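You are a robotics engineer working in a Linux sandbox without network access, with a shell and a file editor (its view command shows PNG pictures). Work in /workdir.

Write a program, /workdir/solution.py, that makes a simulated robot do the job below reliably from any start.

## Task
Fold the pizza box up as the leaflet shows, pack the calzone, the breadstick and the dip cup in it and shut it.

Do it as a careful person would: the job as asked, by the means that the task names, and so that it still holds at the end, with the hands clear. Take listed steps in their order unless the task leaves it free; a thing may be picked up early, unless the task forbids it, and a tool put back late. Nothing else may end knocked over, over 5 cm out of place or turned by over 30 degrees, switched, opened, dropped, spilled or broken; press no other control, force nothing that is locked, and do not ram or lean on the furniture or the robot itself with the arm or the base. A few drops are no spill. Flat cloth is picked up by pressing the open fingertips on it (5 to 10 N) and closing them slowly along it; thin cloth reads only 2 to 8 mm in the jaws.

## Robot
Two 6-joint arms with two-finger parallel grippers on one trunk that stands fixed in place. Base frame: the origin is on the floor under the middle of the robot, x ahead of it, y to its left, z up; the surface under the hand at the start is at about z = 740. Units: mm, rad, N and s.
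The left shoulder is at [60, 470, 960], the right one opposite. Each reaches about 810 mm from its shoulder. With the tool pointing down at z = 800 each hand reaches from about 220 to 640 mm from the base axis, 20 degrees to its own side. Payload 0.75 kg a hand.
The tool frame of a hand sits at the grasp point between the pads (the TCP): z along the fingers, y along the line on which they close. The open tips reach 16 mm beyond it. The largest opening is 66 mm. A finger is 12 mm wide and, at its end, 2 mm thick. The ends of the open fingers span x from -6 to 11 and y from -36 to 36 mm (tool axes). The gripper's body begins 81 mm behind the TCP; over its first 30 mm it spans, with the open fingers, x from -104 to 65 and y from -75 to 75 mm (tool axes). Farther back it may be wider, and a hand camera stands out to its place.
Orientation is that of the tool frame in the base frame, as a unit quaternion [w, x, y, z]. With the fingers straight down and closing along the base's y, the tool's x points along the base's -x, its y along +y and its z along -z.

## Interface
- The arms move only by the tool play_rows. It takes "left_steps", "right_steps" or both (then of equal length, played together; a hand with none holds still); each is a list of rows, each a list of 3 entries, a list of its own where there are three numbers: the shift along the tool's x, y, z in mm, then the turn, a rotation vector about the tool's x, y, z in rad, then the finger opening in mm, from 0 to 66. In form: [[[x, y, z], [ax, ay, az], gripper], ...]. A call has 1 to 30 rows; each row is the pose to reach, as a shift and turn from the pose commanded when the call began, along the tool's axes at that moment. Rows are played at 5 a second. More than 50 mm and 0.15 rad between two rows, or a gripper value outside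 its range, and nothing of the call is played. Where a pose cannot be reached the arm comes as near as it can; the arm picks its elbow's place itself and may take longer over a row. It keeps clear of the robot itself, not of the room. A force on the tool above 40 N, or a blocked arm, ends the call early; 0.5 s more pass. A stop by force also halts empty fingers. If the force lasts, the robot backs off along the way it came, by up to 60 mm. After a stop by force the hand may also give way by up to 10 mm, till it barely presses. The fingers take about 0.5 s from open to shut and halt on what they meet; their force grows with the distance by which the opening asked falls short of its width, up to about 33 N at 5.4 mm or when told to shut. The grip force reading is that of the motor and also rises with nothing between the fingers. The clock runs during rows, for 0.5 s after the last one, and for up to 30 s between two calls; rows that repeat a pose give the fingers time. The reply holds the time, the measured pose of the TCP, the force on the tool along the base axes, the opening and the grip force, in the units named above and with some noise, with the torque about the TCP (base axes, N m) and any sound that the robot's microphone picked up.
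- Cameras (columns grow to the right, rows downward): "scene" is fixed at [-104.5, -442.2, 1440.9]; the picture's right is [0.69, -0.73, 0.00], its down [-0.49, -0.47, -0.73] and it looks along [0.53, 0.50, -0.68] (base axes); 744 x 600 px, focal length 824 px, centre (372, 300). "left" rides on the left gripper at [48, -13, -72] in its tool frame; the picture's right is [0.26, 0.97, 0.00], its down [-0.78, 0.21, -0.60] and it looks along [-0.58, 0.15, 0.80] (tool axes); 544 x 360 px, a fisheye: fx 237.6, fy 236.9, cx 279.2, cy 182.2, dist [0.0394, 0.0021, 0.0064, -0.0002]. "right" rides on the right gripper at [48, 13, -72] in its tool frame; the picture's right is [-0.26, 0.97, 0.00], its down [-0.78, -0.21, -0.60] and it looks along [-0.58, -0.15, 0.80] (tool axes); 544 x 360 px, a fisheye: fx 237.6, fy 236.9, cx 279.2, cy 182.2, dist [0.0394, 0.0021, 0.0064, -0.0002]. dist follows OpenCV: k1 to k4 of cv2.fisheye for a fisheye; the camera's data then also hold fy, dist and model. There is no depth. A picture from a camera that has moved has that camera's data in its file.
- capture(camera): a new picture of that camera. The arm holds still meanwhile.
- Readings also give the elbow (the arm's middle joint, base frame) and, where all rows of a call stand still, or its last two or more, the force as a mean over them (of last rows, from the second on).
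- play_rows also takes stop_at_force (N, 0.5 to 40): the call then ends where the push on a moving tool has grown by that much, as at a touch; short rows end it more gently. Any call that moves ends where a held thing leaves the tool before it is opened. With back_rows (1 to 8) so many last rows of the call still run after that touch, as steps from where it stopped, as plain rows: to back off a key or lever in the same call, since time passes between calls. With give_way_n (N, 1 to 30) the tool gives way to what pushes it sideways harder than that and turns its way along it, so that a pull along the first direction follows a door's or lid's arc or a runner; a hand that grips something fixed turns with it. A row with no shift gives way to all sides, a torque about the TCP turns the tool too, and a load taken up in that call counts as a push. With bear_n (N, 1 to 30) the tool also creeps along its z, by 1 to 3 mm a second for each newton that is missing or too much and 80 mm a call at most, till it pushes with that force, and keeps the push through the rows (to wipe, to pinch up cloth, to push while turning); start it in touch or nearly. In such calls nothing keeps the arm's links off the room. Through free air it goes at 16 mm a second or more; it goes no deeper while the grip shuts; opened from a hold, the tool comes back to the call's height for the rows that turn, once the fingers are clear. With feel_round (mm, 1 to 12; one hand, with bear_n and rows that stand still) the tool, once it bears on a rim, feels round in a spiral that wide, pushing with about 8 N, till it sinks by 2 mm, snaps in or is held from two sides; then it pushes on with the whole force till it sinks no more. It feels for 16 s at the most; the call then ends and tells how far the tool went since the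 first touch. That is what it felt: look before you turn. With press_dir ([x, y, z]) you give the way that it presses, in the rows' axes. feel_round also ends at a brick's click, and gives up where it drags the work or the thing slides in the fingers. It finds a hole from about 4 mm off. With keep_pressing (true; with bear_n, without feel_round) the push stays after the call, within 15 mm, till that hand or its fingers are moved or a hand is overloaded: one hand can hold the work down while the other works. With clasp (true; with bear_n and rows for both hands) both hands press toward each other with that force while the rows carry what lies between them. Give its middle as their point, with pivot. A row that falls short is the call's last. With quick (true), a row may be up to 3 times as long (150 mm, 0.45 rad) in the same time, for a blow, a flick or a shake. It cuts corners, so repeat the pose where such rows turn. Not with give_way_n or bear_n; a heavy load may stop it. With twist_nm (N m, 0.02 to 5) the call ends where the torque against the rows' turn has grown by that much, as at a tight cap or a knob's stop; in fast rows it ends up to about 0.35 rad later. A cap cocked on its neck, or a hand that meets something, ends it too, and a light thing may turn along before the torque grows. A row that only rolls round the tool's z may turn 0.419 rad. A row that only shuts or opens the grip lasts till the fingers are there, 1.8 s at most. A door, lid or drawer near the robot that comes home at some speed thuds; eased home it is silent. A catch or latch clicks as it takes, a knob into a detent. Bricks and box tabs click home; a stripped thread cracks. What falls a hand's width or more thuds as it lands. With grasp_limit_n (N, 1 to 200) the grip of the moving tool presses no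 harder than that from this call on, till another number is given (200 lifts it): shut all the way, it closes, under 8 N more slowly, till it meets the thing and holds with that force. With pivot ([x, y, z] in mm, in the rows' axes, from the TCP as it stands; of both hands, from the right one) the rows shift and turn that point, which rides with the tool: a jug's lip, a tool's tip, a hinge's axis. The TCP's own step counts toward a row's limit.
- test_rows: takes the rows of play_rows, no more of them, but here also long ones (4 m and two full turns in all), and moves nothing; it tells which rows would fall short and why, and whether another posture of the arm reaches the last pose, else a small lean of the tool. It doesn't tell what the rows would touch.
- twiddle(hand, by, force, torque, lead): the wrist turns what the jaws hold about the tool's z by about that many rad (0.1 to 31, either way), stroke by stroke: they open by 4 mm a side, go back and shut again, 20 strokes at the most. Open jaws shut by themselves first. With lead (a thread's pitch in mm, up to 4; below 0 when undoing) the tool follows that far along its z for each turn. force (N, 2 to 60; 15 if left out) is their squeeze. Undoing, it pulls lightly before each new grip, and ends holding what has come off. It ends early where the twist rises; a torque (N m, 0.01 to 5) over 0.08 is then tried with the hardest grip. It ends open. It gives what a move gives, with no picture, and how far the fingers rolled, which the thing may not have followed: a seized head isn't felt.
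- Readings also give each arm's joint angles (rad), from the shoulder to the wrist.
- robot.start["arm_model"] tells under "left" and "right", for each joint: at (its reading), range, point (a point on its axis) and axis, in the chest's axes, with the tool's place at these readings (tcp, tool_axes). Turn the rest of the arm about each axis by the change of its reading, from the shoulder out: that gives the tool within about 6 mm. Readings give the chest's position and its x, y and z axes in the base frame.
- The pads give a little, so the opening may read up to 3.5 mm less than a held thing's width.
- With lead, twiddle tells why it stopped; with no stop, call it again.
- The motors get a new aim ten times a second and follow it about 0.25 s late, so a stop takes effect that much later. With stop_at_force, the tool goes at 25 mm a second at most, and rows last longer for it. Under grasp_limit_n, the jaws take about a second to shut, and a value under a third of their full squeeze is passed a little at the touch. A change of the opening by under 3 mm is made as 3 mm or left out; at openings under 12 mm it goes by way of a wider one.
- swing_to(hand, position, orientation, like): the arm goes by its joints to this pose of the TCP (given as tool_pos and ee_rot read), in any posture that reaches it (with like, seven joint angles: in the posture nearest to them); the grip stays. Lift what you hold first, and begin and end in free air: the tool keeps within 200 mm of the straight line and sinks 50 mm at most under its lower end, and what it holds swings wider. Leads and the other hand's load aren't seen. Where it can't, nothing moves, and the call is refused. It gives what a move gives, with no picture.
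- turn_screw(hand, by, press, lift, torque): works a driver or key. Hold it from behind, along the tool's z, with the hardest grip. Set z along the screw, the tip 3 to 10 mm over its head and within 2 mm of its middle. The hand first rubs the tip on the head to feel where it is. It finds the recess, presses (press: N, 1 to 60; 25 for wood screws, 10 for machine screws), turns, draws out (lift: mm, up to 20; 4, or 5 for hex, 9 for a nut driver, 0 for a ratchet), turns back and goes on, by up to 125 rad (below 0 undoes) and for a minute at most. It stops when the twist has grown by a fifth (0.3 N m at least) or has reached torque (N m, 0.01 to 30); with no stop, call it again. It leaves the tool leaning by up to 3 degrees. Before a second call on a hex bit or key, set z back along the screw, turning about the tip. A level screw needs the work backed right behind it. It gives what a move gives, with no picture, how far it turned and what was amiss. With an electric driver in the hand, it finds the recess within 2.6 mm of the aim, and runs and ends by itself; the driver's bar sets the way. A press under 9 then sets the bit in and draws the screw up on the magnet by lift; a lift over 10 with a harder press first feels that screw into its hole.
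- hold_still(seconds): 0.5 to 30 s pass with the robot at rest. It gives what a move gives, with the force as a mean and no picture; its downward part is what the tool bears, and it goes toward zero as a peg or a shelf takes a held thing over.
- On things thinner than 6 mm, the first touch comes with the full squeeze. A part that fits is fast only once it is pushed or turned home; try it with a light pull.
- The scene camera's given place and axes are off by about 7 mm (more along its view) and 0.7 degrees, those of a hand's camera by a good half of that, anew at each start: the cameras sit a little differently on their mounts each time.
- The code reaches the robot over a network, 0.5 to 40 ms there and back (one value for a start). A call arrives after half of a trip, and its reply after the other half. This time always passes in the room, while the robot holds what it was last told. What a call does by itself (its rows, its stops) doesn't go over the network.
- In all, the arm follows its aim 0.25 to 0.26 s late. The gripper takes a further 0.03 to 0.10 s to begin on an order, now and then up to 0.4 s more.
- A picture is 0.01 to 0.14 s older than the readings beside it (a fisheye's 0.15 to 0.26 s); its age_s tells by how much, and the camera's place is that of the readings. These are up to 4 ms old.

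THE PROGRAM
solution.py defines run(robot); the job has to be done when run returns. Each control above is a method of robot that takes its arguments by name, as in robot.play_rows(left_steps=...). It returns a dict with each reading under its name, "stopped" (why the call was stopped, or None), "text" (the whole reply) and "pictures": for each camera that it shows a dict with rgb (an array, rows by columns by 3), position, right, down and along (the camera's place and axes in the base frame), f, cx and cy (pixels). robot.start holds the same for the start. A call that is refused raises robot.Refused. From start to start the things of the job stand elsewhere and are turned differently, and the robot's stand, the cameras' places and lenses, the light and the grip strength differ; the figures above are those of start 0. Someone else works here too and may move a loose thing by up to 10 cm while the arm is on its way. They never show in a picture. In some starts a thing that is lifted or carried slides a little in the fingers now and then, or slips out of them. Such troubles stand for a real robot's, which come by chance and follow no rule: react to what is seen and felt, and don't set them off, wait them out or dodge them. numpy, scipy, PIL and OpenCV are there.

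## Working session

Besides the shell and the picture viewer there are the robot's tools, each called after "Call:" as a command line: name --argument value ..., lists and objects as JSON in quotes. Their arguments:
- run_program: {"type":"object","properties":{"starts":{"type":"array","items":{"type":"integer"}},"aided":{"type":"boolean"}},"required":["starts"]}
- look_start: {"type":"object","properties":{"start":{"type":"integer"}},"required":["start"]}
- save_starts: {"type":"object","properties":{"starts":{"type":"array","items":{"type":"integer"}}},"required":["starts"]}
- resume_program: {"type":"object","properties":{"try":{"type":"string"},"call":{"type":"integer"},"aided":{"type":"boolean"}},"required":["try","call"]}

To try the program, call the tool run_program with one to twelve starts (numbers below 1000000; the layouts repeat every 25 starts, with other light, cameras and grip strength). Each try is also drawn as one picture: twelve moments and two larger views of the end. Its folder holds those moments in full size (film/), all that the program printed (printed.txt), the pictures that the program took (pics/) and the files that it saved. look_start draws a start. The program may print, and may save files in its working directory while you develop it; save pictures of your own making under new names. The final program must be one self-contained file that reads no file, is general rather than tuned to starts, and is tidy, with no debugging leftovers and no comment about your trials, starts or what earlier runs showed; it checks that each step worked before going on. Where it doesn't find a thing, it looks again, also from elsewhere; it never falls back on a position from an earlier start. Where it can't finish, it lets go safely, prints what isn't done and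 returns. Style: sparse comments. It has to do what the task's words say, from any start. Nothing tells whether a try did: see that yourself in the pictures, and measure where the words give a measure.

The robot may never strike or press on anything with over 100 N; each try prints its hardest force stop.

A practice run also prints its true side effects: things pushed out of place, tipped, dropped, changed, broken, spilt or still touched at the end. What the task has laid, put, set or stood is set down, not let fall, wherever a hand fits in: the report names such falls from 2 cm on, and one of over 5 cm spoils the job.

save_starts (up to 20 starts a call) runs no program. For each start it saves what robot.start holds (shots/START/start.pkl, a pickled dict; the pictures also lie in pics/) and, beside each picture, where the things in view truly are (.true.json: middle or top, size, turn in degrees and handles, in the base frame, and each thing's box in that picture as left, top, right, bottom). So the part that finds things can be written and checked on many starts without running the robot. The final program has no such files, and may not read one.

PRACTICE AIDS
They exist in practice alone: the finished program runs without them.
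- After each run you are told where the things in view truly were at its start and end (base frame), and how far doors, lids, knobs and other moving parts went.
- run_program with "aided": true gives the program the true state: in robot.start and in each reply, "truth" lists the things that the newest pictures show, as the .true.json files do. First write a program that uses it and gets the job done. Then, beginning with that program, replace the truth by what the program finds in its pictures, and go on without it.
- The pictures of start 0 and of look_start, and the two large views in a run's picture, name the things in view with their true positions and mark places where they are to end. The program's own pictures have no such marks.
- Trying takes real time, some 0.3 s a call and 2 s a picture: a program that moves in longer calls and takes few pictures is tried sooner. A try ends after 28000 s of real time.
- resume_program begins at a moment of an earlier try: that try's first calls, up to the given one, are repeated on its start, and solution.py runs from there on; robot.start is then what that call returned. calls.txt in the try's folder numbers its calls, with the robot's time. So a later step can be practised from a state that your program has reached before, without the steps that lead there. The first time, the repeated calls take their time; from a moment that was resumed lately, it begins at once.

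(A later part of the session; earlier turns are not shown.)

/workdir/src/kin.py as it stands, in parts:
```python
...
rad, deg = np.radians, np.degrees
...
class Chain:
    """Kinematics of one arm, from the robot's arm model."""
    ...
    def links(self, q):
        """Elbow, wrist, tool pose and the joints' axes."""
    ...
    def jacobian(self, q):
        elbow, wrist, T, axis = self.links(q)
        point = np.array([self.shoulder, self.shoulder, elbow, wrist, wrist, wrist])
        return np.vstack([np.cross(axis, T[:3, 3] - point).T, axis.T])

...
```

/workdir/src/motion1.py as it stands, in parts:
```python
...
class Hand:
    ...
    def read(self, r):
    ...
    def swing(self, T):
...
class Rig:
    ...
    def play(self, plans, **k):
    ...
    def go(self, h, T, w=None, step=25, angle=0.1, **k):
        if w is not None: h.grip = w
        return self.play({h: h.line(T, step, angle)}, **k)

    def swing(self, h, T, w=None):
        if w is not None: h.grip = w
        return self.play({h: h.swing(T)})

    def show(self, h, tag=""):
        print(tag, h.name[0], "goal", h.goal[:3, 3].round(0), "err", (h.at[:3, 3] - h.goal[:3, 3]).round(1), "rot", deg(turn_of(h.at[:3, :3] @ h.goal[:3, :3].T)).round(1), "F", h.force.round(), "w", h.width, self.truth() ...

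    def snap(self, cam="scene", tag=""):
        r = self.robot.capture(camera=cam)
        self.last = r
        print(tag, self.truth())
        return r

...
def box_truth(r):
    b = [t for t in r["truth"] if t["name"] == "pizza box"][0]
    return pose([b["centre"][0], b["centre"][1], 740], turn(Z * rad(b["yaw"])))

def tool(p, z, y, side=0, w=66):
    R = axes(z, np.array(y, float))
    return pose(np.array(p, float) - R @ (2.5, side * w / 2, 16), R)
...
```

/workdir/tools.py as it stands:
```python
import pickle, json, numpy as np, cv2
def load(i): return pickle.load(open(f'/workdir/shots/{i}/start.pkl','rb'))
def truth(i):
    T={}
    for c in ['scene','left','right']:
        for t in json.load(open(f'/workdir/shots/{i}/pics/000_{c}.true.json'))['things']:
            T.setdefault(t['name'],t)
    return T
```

View /workdir/v/a.png

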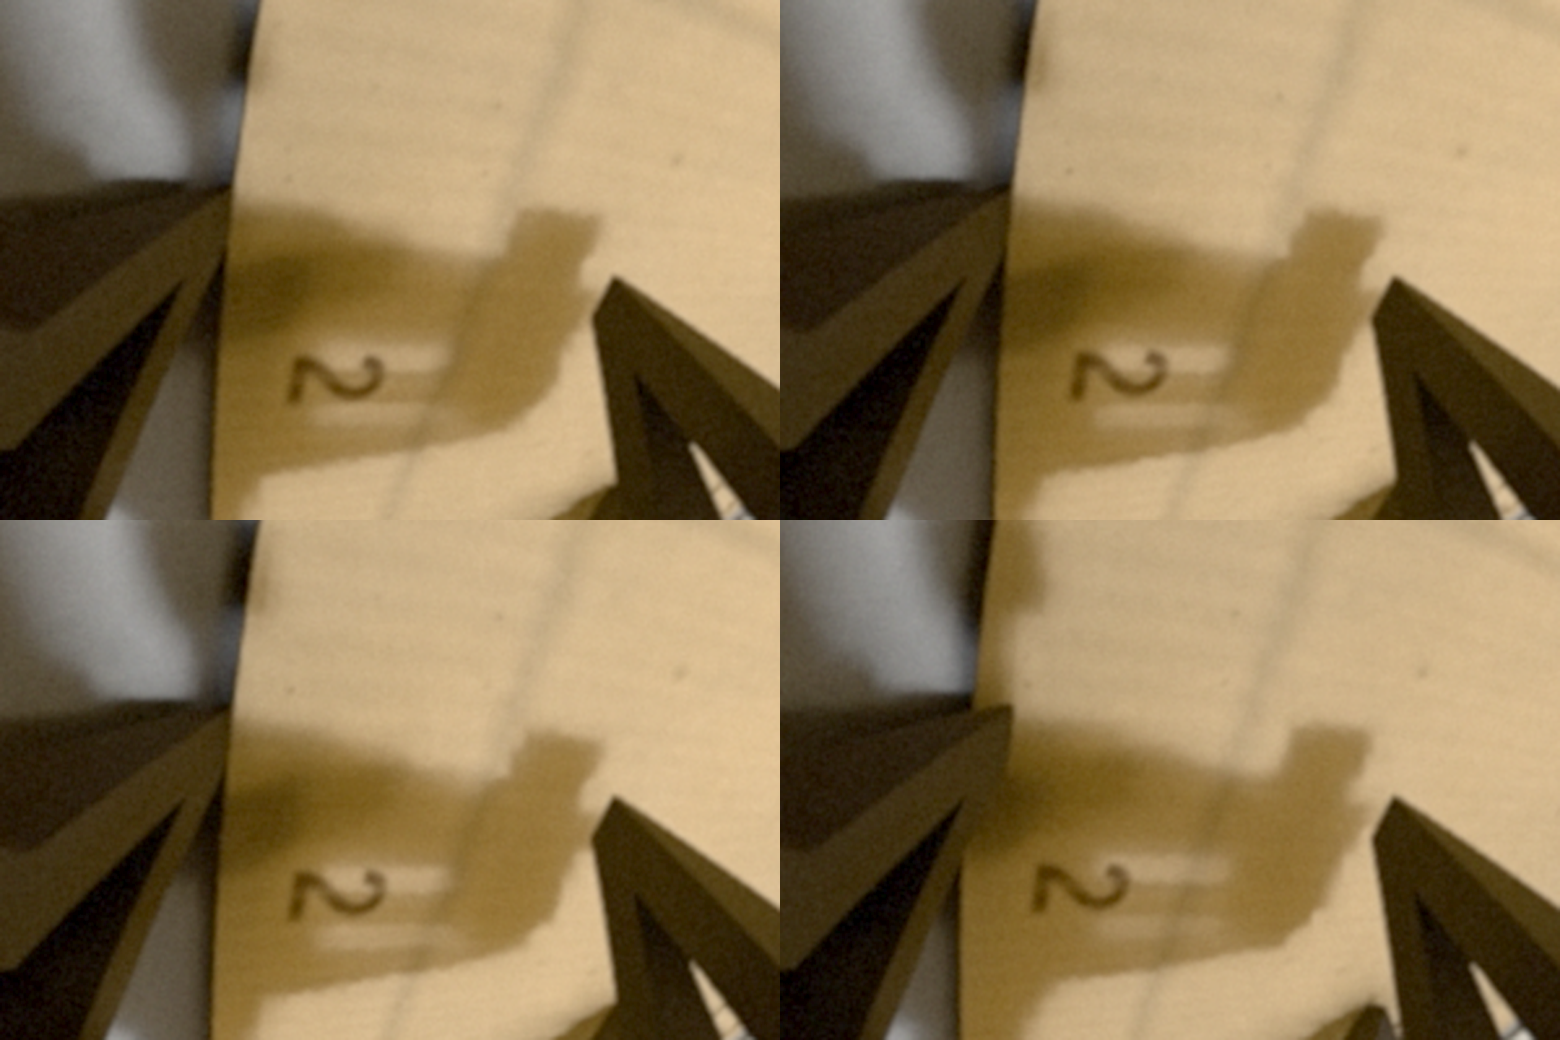

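```bash
cd /workdir && cat > t1.py <<'EOF'
exec(open('src/kin.py').read())
import pickle,glob
from tools import *
np.set_printoptions(suppress=True,precision=2,linewidth=200)
d=load(0)
C={h:Chain(d['arm_model'][h],np.array([0,0,960])) for h in ['left','right']}
log=pickle.load(open('runs/009_start0/log.pkl','rb'))
T=[];E=[];G=[]
for h,qc,q,F,M in log:
    c=C[h];J=c.jacobian(q); tau=J[:3].T@F/1000+J[3:].T@M
    elbow, wrist, TT, axis = c.links(q)
    pivot = np.array([c.shoulder] * 2 + [elbow] + [wrist] * 3)
    G.append(np.sum(axis * np.cross(wrist + 90 * TT[:3, 2] - pivot, -Z), 1) / 1000)
    T.append(tau);E.append(q-qc)
T=np.array(T);E=np.array(E);G=np.array(G)
for j in range(6):
    A=np.c_[E[:,j],G[:,j]]
    x=np.linalg.lstsq(A,T[:,j],rcond=None)[0]
    print(j,x,(A@x-T[:,j]).std(),T[:,j].std())
print(np.c_[T,E*1000][1:18])
EOF
python3 t1.py
```

```text
0 [34.7  0. ] 0.5488951480054143 0.5678738280027419
1 [115.32  -3.31] 1.0605544455589402 2.0176860797696476
2 [219.37  -5.94] 0.6473744935805201 1.3777508534529395
3 [-4.47  9.27] 0.1634245323442098 0.2180899129787521
4 [192.28 -61.66] 0.8961197291169669 1.0273304301362405
5 [-2.35 -0.  ] 0.045613979085395905 0.0458503609738716
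[[  0.63  -0.35   1.94  -0.29   1.41  -0.03  -0.43   8.53  12.65 -15.34   5.81  10.61]
 [  1.32  -0.68   1.31  -0.22   1.26  -0.09  -0.43   2.71  17.76  -7.38   5.36   2.44]
 [  0.55  -2.26   0.75  -0.13   1.17  -0.07  -0.43   4.65  11.44 -11.2    6.4    7.61]
 [  0.57  -2.49   0.63  -0.11   1.2   -0.06  -0.43   1.09  12.86  -8.59   5.88   4.67]
 [  0.85  -3.24   0.32  -0.04   1.32  -0.07  -0.43   0.5    9.33  -9.97   7.34   8.7 ]
 [  0.56  -4.1    0.02   0.02   1.31  -0.05  -0.43  -4.41  11.63  -4.01   6.46   3.72]
 [  0.28  -4.86  -0.21   0.05   1.36  -0.04  -0.43  -6.37   5.04  -7.     8.53   9.68]
 [ -1.19   0.31   2.65   0.19   1.7    0.06  -2.17  -1.13  22.12   7.4   -4.72  -3.54]
 [ -0.57  -0.54   1.36   0.15   1.12   0.07  -2.17   5.77  12.75  -2.97   0.36   6.  ]
 [ -0.87  -0.31   2.04   0.13   1.48   0.02  -2.17   3.67  12.42  -3.76   2.61   2.84]
 [ -0.59  -0.9    2.37   0.29   1.64  -0.    -0.17   2.56  13.45  -2.52   5.84   4.65]
 [ -0.19   2.02   0.46   0.16  -0.48   0.05  -0.17  31.33  10.65   7.85   0.27  -6.21]
 [ -0.35   0.94   2.09   0.23   0.95   0.     1.39  11.51  11.7    1.6    1.51  -5.57]
 [ -0.09   0.12   2.08   0.35   1.23   0.06   6.72   3.44  14.88   1.29   0.87   2.11]
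 [  0.02   0.16   2.76   0.33   1.57  -0.08  12.02   2.89  17.16   0.91   1.89   2.83]
 [  0.6   -0.12   2.26   0.44   1.27  -0.04  18.3    3.29  18.54   2.46  -0.13   1.6 ]
 [  1.01   3.     1.7    0.54  -0.31  -0.03  14.3   32.71  12.65   8.44  -2.8   -3.22]]
```

```bash
cd /workdir && ls && cat src/kin.py && cat src/motion1.py && cat src/e3.py && cat mk.sh last.sh
```

```text
__pycache__
avg.py
last.sh
mk.sh
mont.py
pics
rect.py
runs
shots
solution.py
src
start0
t1.py
t2.py
t3.py
tools.py
v
import numpy as np
import cv2
from scipy.spatial.transform import Rotation

X, Y, Z = np.eye(3)
rad, deg = np.radians, np.degrees


def unit(v):
    v = np.asarray(v, float)
    return v / np.linalg.norm(v)


def turn(vector):
    return cv2.Rodrigues(np.asarray(vector, float))[0]


def turn_of(R):
    return Rotation.from_matrix(R).as_rotvec()


def pose(p=(0, 0, 0), R=None):
    T = np.eye(4)
    T[:3, 3] = p
    if R is not None:
        T[:3, :3] = R
    return T


def inv(T):
    return pose(-T[:3, :3].T @ T[:3, 3], T[:3, :3].T)


def apply(T, points):
    return np.asarray(points, float) @ T[:3, :3].T + T[:3, 3]


def about(point, axis, angle):
    R = turn(np.asarray(axis, float) * angle)
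    return pose(np.asarray(point, float) - R @ point, R)


def axes(z, y):
    z = unit(z)
    y = unit(y - z * np.dot(y, z))
    return np.column_stack([np.cross(y, z), y, z])


def blend(A, B, s):
    R = A[:3, :3] @ turn(s * turn_of(A[:3, :3].T @ B[:3, :3]))
    return pose(A[:3, 3] + s * (B[:3, 3] - A[:3, 3]), R)


def gap(A, B):
    return np.linalg.norm(A[:3, 3] - B[:3, 3]), np.linalg.norm(turn_of(A[:3, :3].T @ B[:3, :3]))


class Chain:
    """Kinematics of one arm, from the robot's arm model."""

    def __init__(self, model, chest):
        used = [i for i, a in enumerate(model["axis"]) if np.linalg.norm(a) > 0.5]
        self.used = used
        self.limits = np.array(model["range"])[used]
        point = np.array(model["point"])[used] + chest
        axis = np.array(model["axis"])[used]
        self.shoulder = point[1]
        self.upper = np.linalg.norm(point[2] - point[1])
        self.fore = np.linalg.norm(point[4] - point[2])
        self.hand = np.linalg.norm(np.array(model["tcp"]) + chest - point[4])
        self.bend = np.arccos((point[2] - point[1])[2] / self.upper) - model["at"][1]
        self.sign = np.sign(axis[0][2])

    def links(self, q):
        """Elbow, wrist, tool pose and the joints' axes."""
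        R0 = turn(Z * self.sign * q[0])
        elbow = self.shoulder + R0 @ turn(Y * (q[1] + self.bend)) @ Z * self.upper
        R2 = R0 @ turn(Y * (q[1] + q[2]))
        wrist = elbow + R2[:, 2] * self.fore
        R3 = R2 @ turn(Z * self.sign * q[3])
        R = R3 @ turn(Y * q[4]) @ turn(Z * self.sign * q[5])
        axis = [Z * self.sign, R0[:, 1], R0[:, 1], R2[:, 2] * self.sign, R3[:, 1], R[:, 2] * self.sign]
        return elbow, wrist, pose(wrist + R[:, 2] * self.hand, R), np.array(axis)

    def tool(self, q):
        return self.links(q)[2]

    def jacobian(self, q):
        elbow, wrist, T, axis = self.links(q)
        point = np.array([self.shoulder, self.shoulder, elbow, wrist, wrist, wrist])
        return np.vstack([np.cross(axis, T[:3, 3] - point).T, axis.T])

    def postures(self, T, margin=0.04):
        """All elbow-up joint sets that reach T."""
        d = T[:3, 3] - T[:3, 2] * self.hand - self.shoulder
        reach = np.linalg.norm(d)
        if not 150 < reach < self.upper + self.fore - 3:
            return []
        heading = np.arctan2(d[1], d[0])
        lean = np.arccos(d[2] / reach)
        a = np.arccos((self.upper ** 2 + reach ** 2 - self.fore ** 2) / (2 * self.upper * reach))
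        b = np.arccos((self.fore ** 2 + reach ** 2 - self.upper ** 2) / (2 * self.fore * reach))
        q1 = lean - a - self.bend
        W = (turn(Z * heading) @ turn(Y * (lean + b))).T @ T[:3, :3]
        found = []
        for s in (1, -1):
            q = np.array([self.sign * heading, q1, lean + b - q1,
                          self.sign * np.arctan2(s * W[1, 2], s * W[0, 2]),
                          s * np.arccos(np.clip(W[2, 2], -1, 1)),
                          self.sign * np.arctan2(s * W[2, 1], -s * W[2, 0])])
            if np.all(q > self.limits[:, 0] + margin) and np.all(q < self.limits[:, 1] - margin):
                found.append(q)
        return found

    def nearest(self, T, q):
        found = self.postures(T)
        return min(found, key=lambda p: np.abs(p - q).sum()) if found else None
LOG = []
class Stuck(Exception):
    pass


class Hand:
    def __init__(self, robot, name):
        self.robot, self.name = robot, name
        self.chain = Chain(robot.start["arm_model"][name], np.array([0, 0, 960.]))
        self.offset = np.array({"left": [-1,.6,-.7,1.8,3.3,-2.2], "right": [1.3,.3,0,-2.8,-.4,-.4]}[name]) * 0.01
        self.read(robot.start)
        self.grip = 66
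        self.side = np.zeros(6)
        self.sync()

    def sync(self):
        self.cmd = self.raw.copy()
        self.goal = self.at.copy()
        self.aim = self.q + self.offset

    def read(self, r):
        w, x, y, z = r[self.name + "_ee_rot"]
        self.q = np.array(r[self.name + "_joint angles"])[self.chain.used]
        self.raw = pose(r[self.name + "_tool_pos"], Rotation.from_quat([x, y, z, w]).as_matrix())
        self.at = self.chain.tool(self.q + self.offset) @ inv(self.chain.tool(self.q)) @ self.raw
        self.torque = np.array(r[self.name + "_torque"])
        self.force = np.array(r[self.name + "_wrist_force"])
        self.width = r[self.name + "_width"]

    def loads(self, q):
        elbow, wrist, T, axis = self.chain.links(q)
        pivot = np.array([self.chain.shoulder] * 2 + [elbow] + [wrist] * 3)
        return np.sum(axis * np.cross(wrist + 90 * T[:3, 2] - pivot, -Z), 1) / 1000

    def lead(self, T):
        q = self.chain.nearest(T, self.aim)
        if q is None or np.abs(q - self.aim).max() > 0.8:
            raise Stuck(f"{self.name} arm cannot reach {T[:3, 3].round()} {self.aim} {q}")
        self.side = np.clip(self.side + (q - self.aim) / 0.001, -1, 1)
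        self.aim, self.goal = q, T
        load = self.loads(q)
        sag = load * [0, 0.041, 0.027, 0.11, 0.04, 0]
        rub = np.array([0.0016, 0.004 + 0.021 * abs(load[1]), 0.007, 0.0036, 0.0037, 0.0035])
        self.qc = q - self.offset - sag + rub * self.side
        return self.chain.tool(self.qc)

    def line(self, goals, step=25, angle=0.1, start=None):
        A = self.goal if start is None else start
        out = []
        for B in goals if isinstance(goals, list) else [goals]:
            d, a = gap(A, B)
            n = int(max(d / step, a / angle)) + 1
            out += [blend(A, B, (i + 1) / n) for i in range(n)]
            A = B
        return out

    def swing(self, T):
        q0, q1 = self.aim, self.chain.nearest(T, self.aim)
        if q1 is None:
            raise Stuck(f"{self.name} arm cannot reach {T[:3, 3].round()}")
        n = int(np.abs((q1 - q0) / [0.05, 0.05, 0.05, 0.08, 0.08, 0.1]).max()) + 1
        while True:
            path = [self.chain.tool(q0 + (q1 - q0) * i / n) for i in range(n + 1)]
            if all(gap(a, b)[0] < 33 and gap(a, b)[1] < 0.115 for a, b in zip(path, path[1:])):
                return path[1:]
            n += 1


class Rig:
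    def __init__(self, robot):
        self.robot = robot
        self.L, self.R = Hand(robot, "left"), Hand(robot, "right")
        self.last = robot.start
        for h in (self.L, self.R):
            self.anchor(h)

    def anchor(self, h, T=None):
        T = h.raw.copy() if T is None else T
        x, y, z, w = Rotation.from_matrix(T[:3, :3]).as_quat()
        self.take(self.robot.swing_to(hand=h.name, position=T[:3, 3].tolist(), orientation=[w, x, y, z]))
        h.sync()
        h.cmd = T

    def play(self, plans, **k):
        n = max(len(p) for p in plans.values())
        for i in range(0, n, 30):
            rows = {}
            for h, p in plans.items():
                part = [p[min(j, len(p) - 1)] for j in range(i, min(n, i + 30))]
                part = [t if isinstance(t, tuple) else (t, h.grip) for t in part]
                part = [(h.lead(T), w) for T, w in part]
                rel = [inv(h.cmd) @ T for T, w in part]
                rows[h.name + "_steps"] = [[D[:3, 3].tolist(), turn_of(D[:3, :3]).tolist(), float(w)] for D, (T, w) in zip(rel, part)]
                h.cmd, h.grip = part[-1]
            r = self.robot.play_rows(**rows, **k)
            self.take(r)
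            for h in plans: LOG.append((h.name, h.qc, h.q, h.force, h.torque))
            if r["stopped"]:
                print("STOPPED", r["stopped"])
                for h in plans: h.sync()
                break
        return r

    def take(self, r):
        self.last = r
        self.L.read(r); self.R.read(r)
        for l in r["text"].split("\n"):
            if not l.startswith(("t:", "left", "right", "chest", "truth")): print("   TEXT", l[:250])

    def go(self, h, T, w=None, step=25, angle=0.1, **k):
        if w is not None: h.grip = w
        return self.play({h: h.line(T, step, angle)}, **k)

    def swing(self, h, T, w=None):
        if w is not None: h.grip = w
        return self.play({h: h.swing(T)})

    def show(self, h, tag=""):
        print(tag, h.name[0], "goal", h.goal[:3, 3].round(0), "err", (h.at[:3, 3] - h.goal[:3, 3]).round(1), "rot", deg(turn_of(h.at[:3, :3] @ h.goal[:3, :3].T)).round(1), "F", h.force.round(), "w", h.width, self.truth())

    def snap(self, cam="scene", tag=""):
        r = self.robot.capture(camera=cam)
        self.last = r
        print(tag, self.truth())
        return r

    def truth(self):
        T = {t["name"].replace("pizza box", "").strip(): t for t in self.last.get("truth", [])}
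        b = T.get("")
        return (f"box {b['centre']} {b['yaw']} {b['tilt']}" if b else "") .replace(".0", "") + " " + " ".join("".join(w[0] for w in n.split()) + "=%d" % t["now"] for n, t in T.items() if "now" in t and abs(t["now"]) > 0)

def box_truth(r):
    b = [t for t in r["truth"] if t["name"] == "pizza box"][0]
    return pose([b["centre"][0], b["centre"][1], 740], turn(Z * rad(b["yaw"])))

def tool(p, z, y, side=0, w=66):
    R = axes(z, np.array(y, float))
    return pose(np.array(p, float) - R @ (2.5, side * w / 2, 16), R)
np.set_printoptions(suppress=True, precision=2, linewidth=200)
import pickle
def run(robot):
    g = Rig(robot); L, R = g.L, g.R
    B = box_truth(robot.start)
    g.swing(L, B @ tool([-60, 110, 120], -Z, X), 66)
    zr = [0.3, 0.9, -1]
    g.swing(R, B @ tool([0, -60, 60], zr, [-1, 0, 0]), 0); g.show(R)
    g.go(R, B @ tool([0, -60, 8], zr, [-1, 0, 0]), 0); g.show(R)
    for z in (4, 2, 0, -3, -6):
        g.go(R, B @ tool([0, -60, z], zr, [-1, 0, 0]), 0, step=4); g.show(R, z)
    t = rad(20)
    zl = [np.sin(t), 0, -np.cos(t)]
    B = box_truth(g.snap())
    P = lambda x, z: B @ tool([x, 40, z], zl, X, -1)
    g.go(L, P(-143, 15), 66); g.show(L)
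    for x, z in [(-143, 3), (-143, 1), (-143, -1), (-143, 0.5), (-140, .5), (-137, .5), (-134, .5), (-131, .5), (-131, 3), (-131, 6), (-130, 10), (-128, 15)]:
        g.go(L, P(x, z), step=3); g.show(L, (x, z))
        if x in (-137, -131): robot.capture(camera="left")
    g.snap()
    for a in (45, 70, 90, 105, 120):
        g.go(L, P(-86.5 - 42 * np.cos(rad(a)), 1.5 + 42 * np.sin(rad(a))), step=5); g.show(L, a)
    g.snap()
    g.go(L, P(-130, 45), step=8); g.snap(); g.snap('left')
    robot.hold_still(seconds=10); g.snap()
    pickle.dump(LOG, open('log.pkl', 'wb'))
#!/bin/bash
cd /workdir; for f in "$@"; do cat src/$f.py; echo; echo; done > solution.py; python3 -m py_compile solution.py
#!/bin/bash
cd /workdir; d=$(ls -d runs/* | tail -1); echo $d; cut -c1-${1:-220} $d/printed.txt
```

View /workdir/start0/pics/000_scene.png

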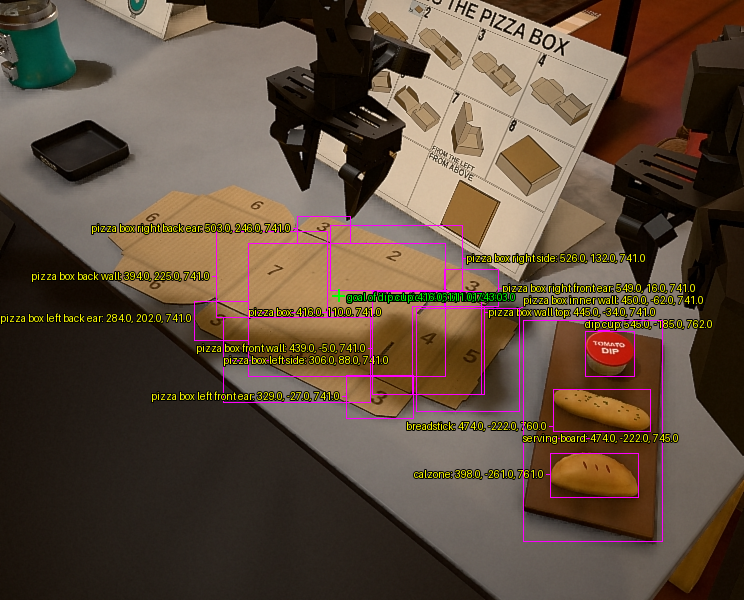

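```bash
cd /workdir && python3 -c "
from tools import *
for t in truth(0):
    if 'box' in t['name']: print({k:v for k,v in t.items() if k not in ('box','bbox')})
" | cut -c1-420; ls runs/009*/pics | head -30; cat mont.py; cat tools.py
```

```text
000_left.json
000_left.png
000_right.json
000_right.png
000_scene.json
000_scene.png
013_scene.json
013_scene.png
022_left.json
022_left.png
025_left.json
025_left.png
027_left.json
027_left.png
030_left.json
030_left.png
033_scene.json
033_scene.png
040_scene.json
040_scene.png
042_scene.json
042_scene.png
043_left.json
043_left.png
046_scene.json
046_scene.png
import sys
from PIL import Image
def mont(files,out='v/a.png',cols=2,scale=1.5,gain=1.0,gamma=1.0):
    ims=[Image.open(f).convert('RGB') for f in files]
    w=max(i.width for i in ims); h=max(i.height for i in ims)
    w=int(w*scale);h=int(h*scale)
    rows=(len(ims)+cols-1)//cols
    W=Image.new('RGB',(w*cols,h*rows))
    for j,i in enumerate(ims):
        W.paste(i.resize((int(i.width*scale),int(i.height*scale)),Image.LANCZOS),((j%cols)*w,(j//cols)*h))
    W.point(lambda v:min(255,int(255*(v*gain/255)**gamma))).save(out)
if __name__=='__main__':
    a=sys.argv[1:]; k={}
    fs=[]
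    for x in a:
        if '=' in x:
            n,v=x.split('='); k[n]=v if n=='out' else (int(v) if n=='cols' else float(v))
        else: fs.append(x)
    mont(fs,**k)
import pickle, json, numpy as np, cv2
def load(i): return pickle.load(open(f'/workdir/shots/{i}/start.pkl','rb'))
def truth(i):
    T={}
    for c in ['scene','left','right']:
        for t in json.load(open(f'/workdir/shots/{i}/pics/000_{c}.true.json'))['things']:
            T.setdefault(t['name'],t)
    return TTraceback (most recent call last):
  File "<string>", line 4, in <module>
    if 'box' in t['name']: print({k:v for k,v in t.items() if k not in ('box','bbox')})
                ~^^^^^^^^
TypeError: string indices must be integers, not 'str'
```

```bash
cd /workdir && ./last.sh 170
```

```text
runs/009_start0
 r goal [426.  42. 813.] err [-0.2  0.4 -0.1] rot [-0.1  0.   0.1] F [-6. -7.  3.] w 0.0 box [416, 110, 741] 11 0 
 r goal [426.  42. 761.] err [-0.9  0.2  1.7] rot [ 0.1 -0.1  0.2] F [-6. -5.  4.] w 0.0 box [416, 110, 741] 11 0 
4 r goal [426.  42. 757.] err [0.  1.  2.2] rot [ 0.1 -0.   0.1] F [-6. -7.  7.] w 0.0 box [417, 110, 742] 11 0 
2 r goal [426.  42. 755.] err [0.3 1.6 4.1] rot [ 0.3 -0.2  0.1] F [-6. -7.  7.] w 0.0 box [417, 111, 742] 11 0 
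0 r goal [426.  42. 753.] err [1.1 2.6 5.9] rot [ 0.5 -0.2  0.1] F [-6. -7.  8.] w 0.0 box [418, 112, 741] 11 0 
-3 r goal [426.  42. 750.] err [1.6 3.2 8.9] rot [ 0.8 -0.3 -0. ] F [-7. -8. 10.] w 0.0 box [418, 112, 741] 12 0 
-6 r goal [426.  42. 747.] err [ 2.7  4.8 11.5] rot [ 1.  -0.5 -0.2] F [-7. -9. 12.] w 0.0 box [419, 114, 741] 12 0 
 box [419, 114, 741] 12 0 
 l goal [296. 126. 781.] err [-0.9  1.2  0. ] rot [-0.4  0.1 -0.1] F [-2.  7.  3.] w 65.9 box [419, 114, 741] 12 0 
(-143, 3) l goal [296. 126. 769.] err [ 0.6  0.3 -0.4] rot [-0.1 -0.3  0. ] F [-2.  4.  4.] w 65.9 box [419, 114, 741] 12 0 
(-143, 1) l goal [296. 126. 767.] err [ 0.6  0.7 -0.3] rot [ 0.1 -0.3  0. ] F [-2.  6.  4.] w 65.9 box [419, 114, 741] 12 0 
(-143, -1) l goal [296. 126. 765.] err [0.3 0.9 0.4] rot [ 0.1 -0.3  0. ] F [-4.  8.  6.] w 65.9 box [419, 114, 741] 12 0 
(-143, 0.5) l goal [296. 126. 767.] err [-1.5  0.7 -1.1] rot [ 0.3  0.4 -0.1] F [ 1. -1. -6.] w 65.9 box [419, 114, 741] 12 0 
(-140, 0.5) l goal [299. 127. 767.] err [-0.6  0.2 -0.3] rot [ 0.2  0.2 -0.3] F [-2.  4.  0.] w 65.9 box [420, 115, 741] 12 0 
(-137, 0.5) l goal [302. 128. 767.] err [-2.1 -0.6 -0.4] rot [-0.   0.1 -0.3] F [-4.  5.  3.] w 65.9 box [420, 115, 741] 12 0 
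(-134, 0.5) l goal [305. 128. 767.] err [-4.7 -2.2 -0.4] rot [-0.1  0.1 -0.7] F [-5.  7.  4.] w 65.9 box [420, 115, 741] 12 0 
(-131, 0.5) l goal [308. 129. 767.] err [-6.8 -2.8 -0.9] rot [-0.1  0.1 -1. ] F [-5.  5.  4.] w 65.9 box [420, 115, 741] 11 0 
(-131, 3) l goal [308. 129. 769.] err [-5.8 -1.8 -2.1] rot [ 0.2  0.5 -0.6] F [-2. -0. -7.] w 65.9 box [421, 115, 741] 11 0 ls=0
(-131, 6) l goal [308. 129. 772.] err [ 0.1  0.9 -1.3] rot [ 0.2  0.3 -0. ] F [-0.  0. -7.] w 65.9 box [421, 115, 741] 11 0 ls=0
(-130, 10) l goal [309. 129. 776.] err [ 0.4 -1.1  0.5] rot [-0.3 -0.1  0. ] F [ 1. -2. -7.] w 65.9 box [421, 115, 741] 11 0 ls=0
(-128, 15) l goal [311. 129. 781.] err [-0.5  0.1 -0.8] rot [ 0.   0.  -0.1] F [-1.  0. -6.] w 65.9 box [421, 115, 741] 11 0 ls=0
 box [421, 115, 741] 11 0 ls=0
45 l goal [323. 132. 798.] err [-0.5  0.2 -1.2] rot [ 0.1  0.3 -0.1] F [-0. -0. -6.] w 65.9 box [421, 115, 741] 11 0 ls=0
70 l goal [338. 135. 807.] err [-0.6  0.3 -1.3] rot [0.2 0.  0.2] F [-0. -1. -6.] w 65.9 box [421, 115, 741] 11 0 ls=0
90 l goal [352. 138. 810.] err [-0.8  0.2  0.2] rot [ 0.1 -0.1  0.1] F [-5.  6.  2.] w 65.9 box [421, 115, 741] 11 0 ls=0
105 l goal [362. 140. 808.] err [-0.2 -0.2  0.1] rot [0.  0.3 0. ] F [-4.  6.  2.] w 65.9 box [421, 115, 741] 11 0 ls=0
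120 l goal [372. 142. 804.] err [-1.4 -1.   0.2] rot [-0.1 -0.1 -0.1] F [-5.  7.  3.] w 65.9 box [421, 115, 741] 11 0 ls=0
 box [421, 115, 741] 11 0 ls=0
 box [421, 115, 741] 11 0 ls=0
 box [421, 115, 741] 11 0 ls=0
 box [421, 115, 741] 11 0 ls=0
```

```bash
cd /workdir && python3 -c "
from tools import *
for n,t in truth(0).items():
    if 'box' in n and ('right' not in n): print({k:v for k,v in t.items() if k not in ('box','bbox')})
" | cut -c1-380; python3 mont.py runs/009_start0/pics/0{22,27,30}_left.png runs/009_start0/pics/033_scene.png cols=2 scale=1.3 gamma=0.8
```

```text
{'name': 'pizza box', 'centre': [416.0, 110.0, 741.0], 'size': [173.0, 183.0, 3.0], 'yaw': 11.0, 'tilt': 0, 'foot_top_z': [740.0, 743.0]}
{'name': 'pizza box inside', 'top': [416.0, 111.0, 743.0], 'size': [146.0, 146.0], 'yaw': 11.0}
{'name': 'pizza box left side', 'centre': [306.0, 88.0, 741.0], 'moves': 'turns', 'axis': [-0.2, 0.98, 0.0], 'pivot': [332.0, 93.0, 741.0], 'now': 0.0, 'shut_open': [90.0, 0.0]}
{'name': 'pizza box left front ear', 'centre': [329.0, -27.0, 741.0], 'handles': [[344.0, -48.0, 741.0]], 'moves': 'turns', 'axis': [-0.98, -0.2, 0.0], 'pivot': [323.0, 1.0, 741.0], 'now': -0.0, 'shut_open': [90.0, 0.0]}
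{'name': 'pizza box front wall', 'centre': [439.0, -5.0, 741.0], 'moves': 'turns', 'axis': [-0.98, -0.2, 0.0], 'pivot': [434.0, 20.0, 741.0], 'now': -0.0, 'shut_open': [90.0, 0.0]}
{'name': 'pizza box wall top', 'centre': [445.0, -34.0, 741.0], 'moves': 'turns', 'axis': [-0.98, -0.2, 0.0], 'pivot': [444.0, -30.0, 741.0], 'now': -0.0, 'shut_open': [90.0, 0.0]}
{'name': 'pizza box left back ear', 'centre': [284.0, 202.0, 741.0], 'handles': [[290.0, 226.0, 741.0]], 'moves': 'turns', 'axis': [0.98, 0.2, 0.0], 'pivot': [289.0, 174.0, 741.0], 'now': 0.0, 'shut_open': [90.0, 0.0]}
{'name': 'pizza box inner wall', 'centre': [450.0, -62.0, 741.0], 'handles': [[454.0, -78.0, 741.0]], 'moves': 'turns', 'axis': [-0.98, -0.2, 0.0], 'pivot': [446.0, -37.0, 741.0], 'now': 0.0, 'shut_open': [90.0, 0.0]}
{'name': 'pizza box back wall', 'centre': [394.0, 225.0, 741.0], 'moves': 'turns', 'axis': [0.98, 0.2, 0.0], 'pivot': [399.0, 200.0, 741.0], 'now': -0.0, 'shut_open': [90.0, 0.0]}
```

View /workdir/v/a.png

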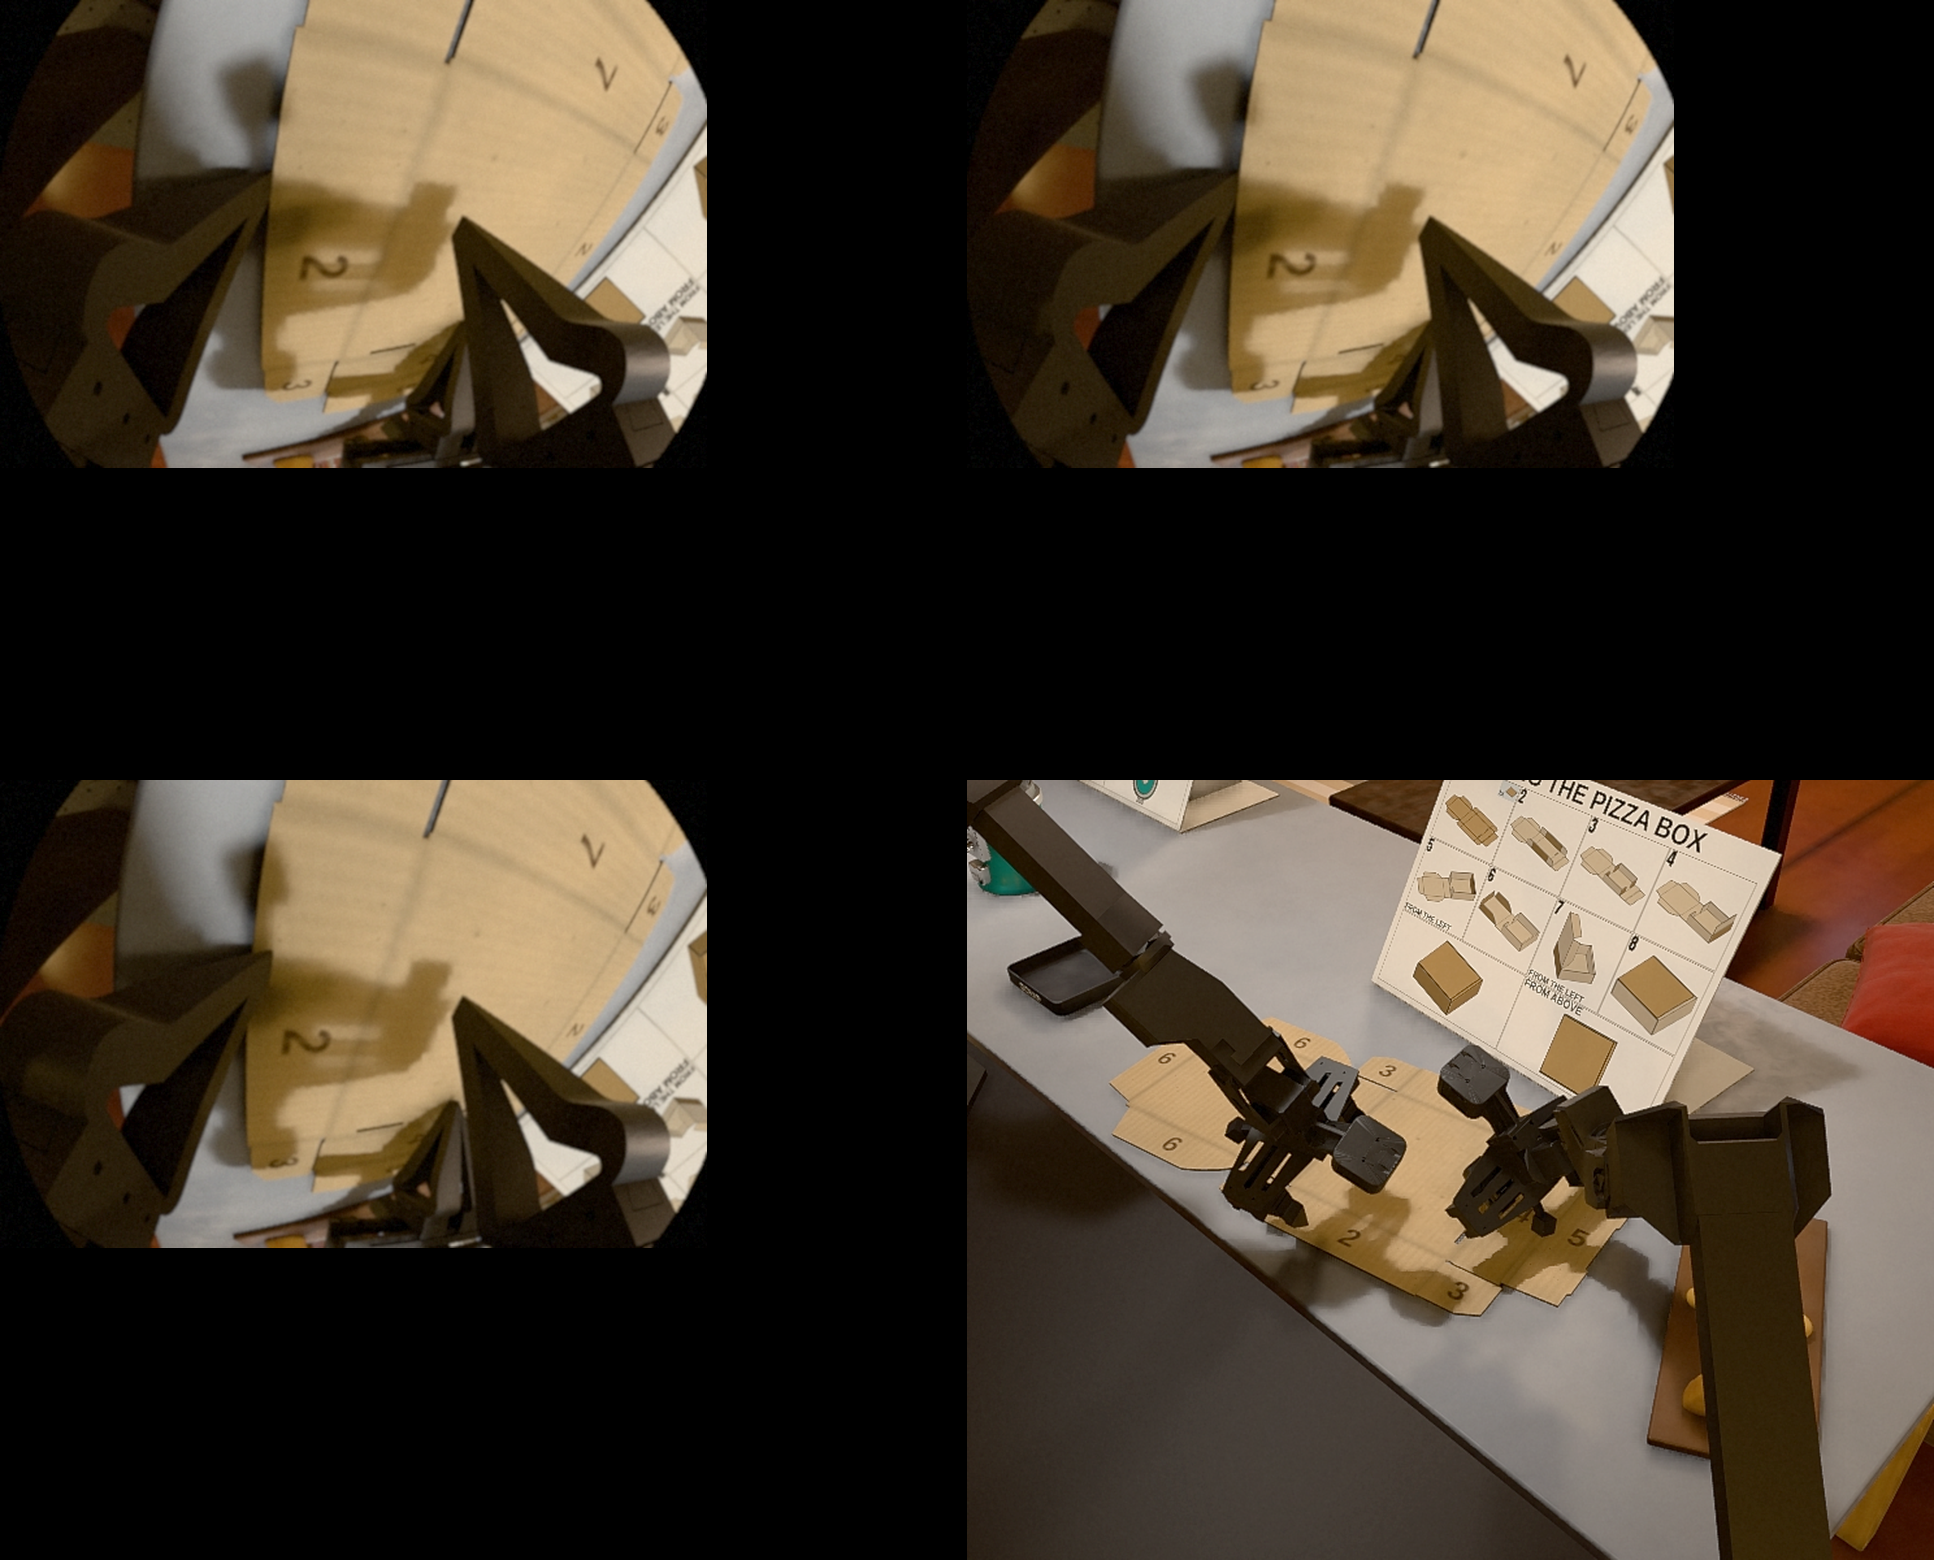

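```bash
cd /workdir && sed -i 's/"=%d" % t\["now"\]/"=%.1f" % t["now"]/' src/motion1.py && cat > src/e4.py <<'E'
np.set_printoptions(suppress=True, precision=2, linewidth=200)
def run(robot):
    g = Rig(robot); L, R = g.L, g.R
    B = box_truth(robot.start)
    def P(phi, z, w, x=-80):
        t = rad(phi)
        return B @ tool([x, 0, z], [-np.sin(t), 0, -np.cos(t)], X, 1, w)
    g.swing(L, P(-2, 60, 66), 66)
    g.go(L, P(-2, 8, 66), 66); g.show(L)
    g.go(L, P(-2, -4, 66), step=3); g.show(L)
    g.play({L: [(P(-2, -4, w), w) for w in (63, 60, 57)] + [(P(-2, -4, 57), 0)] * 4}, grasp_limit_n=8); g.show(L, 'sq'); print(g.last['left_gripper_force'])
    robot.capture(camera="left")
    for phi in (2, 6, 12, 20, 30, 40):
        g.go(L, P(phi, -4, L.width), angle=0.03); g.show(L, phi)
    robot.capture(camera="left")
    g.snap()
    g.play({L: [(P(40, -4, 66), 66)] * 4}); g.show(L, 'open')
    g.go(L, P(40, 40, 66)); g.snap()
    robot.hold_still(seconds=10); g.snap()
E
./mk.sh kin motion1 e4
```

```text
(no output)
```

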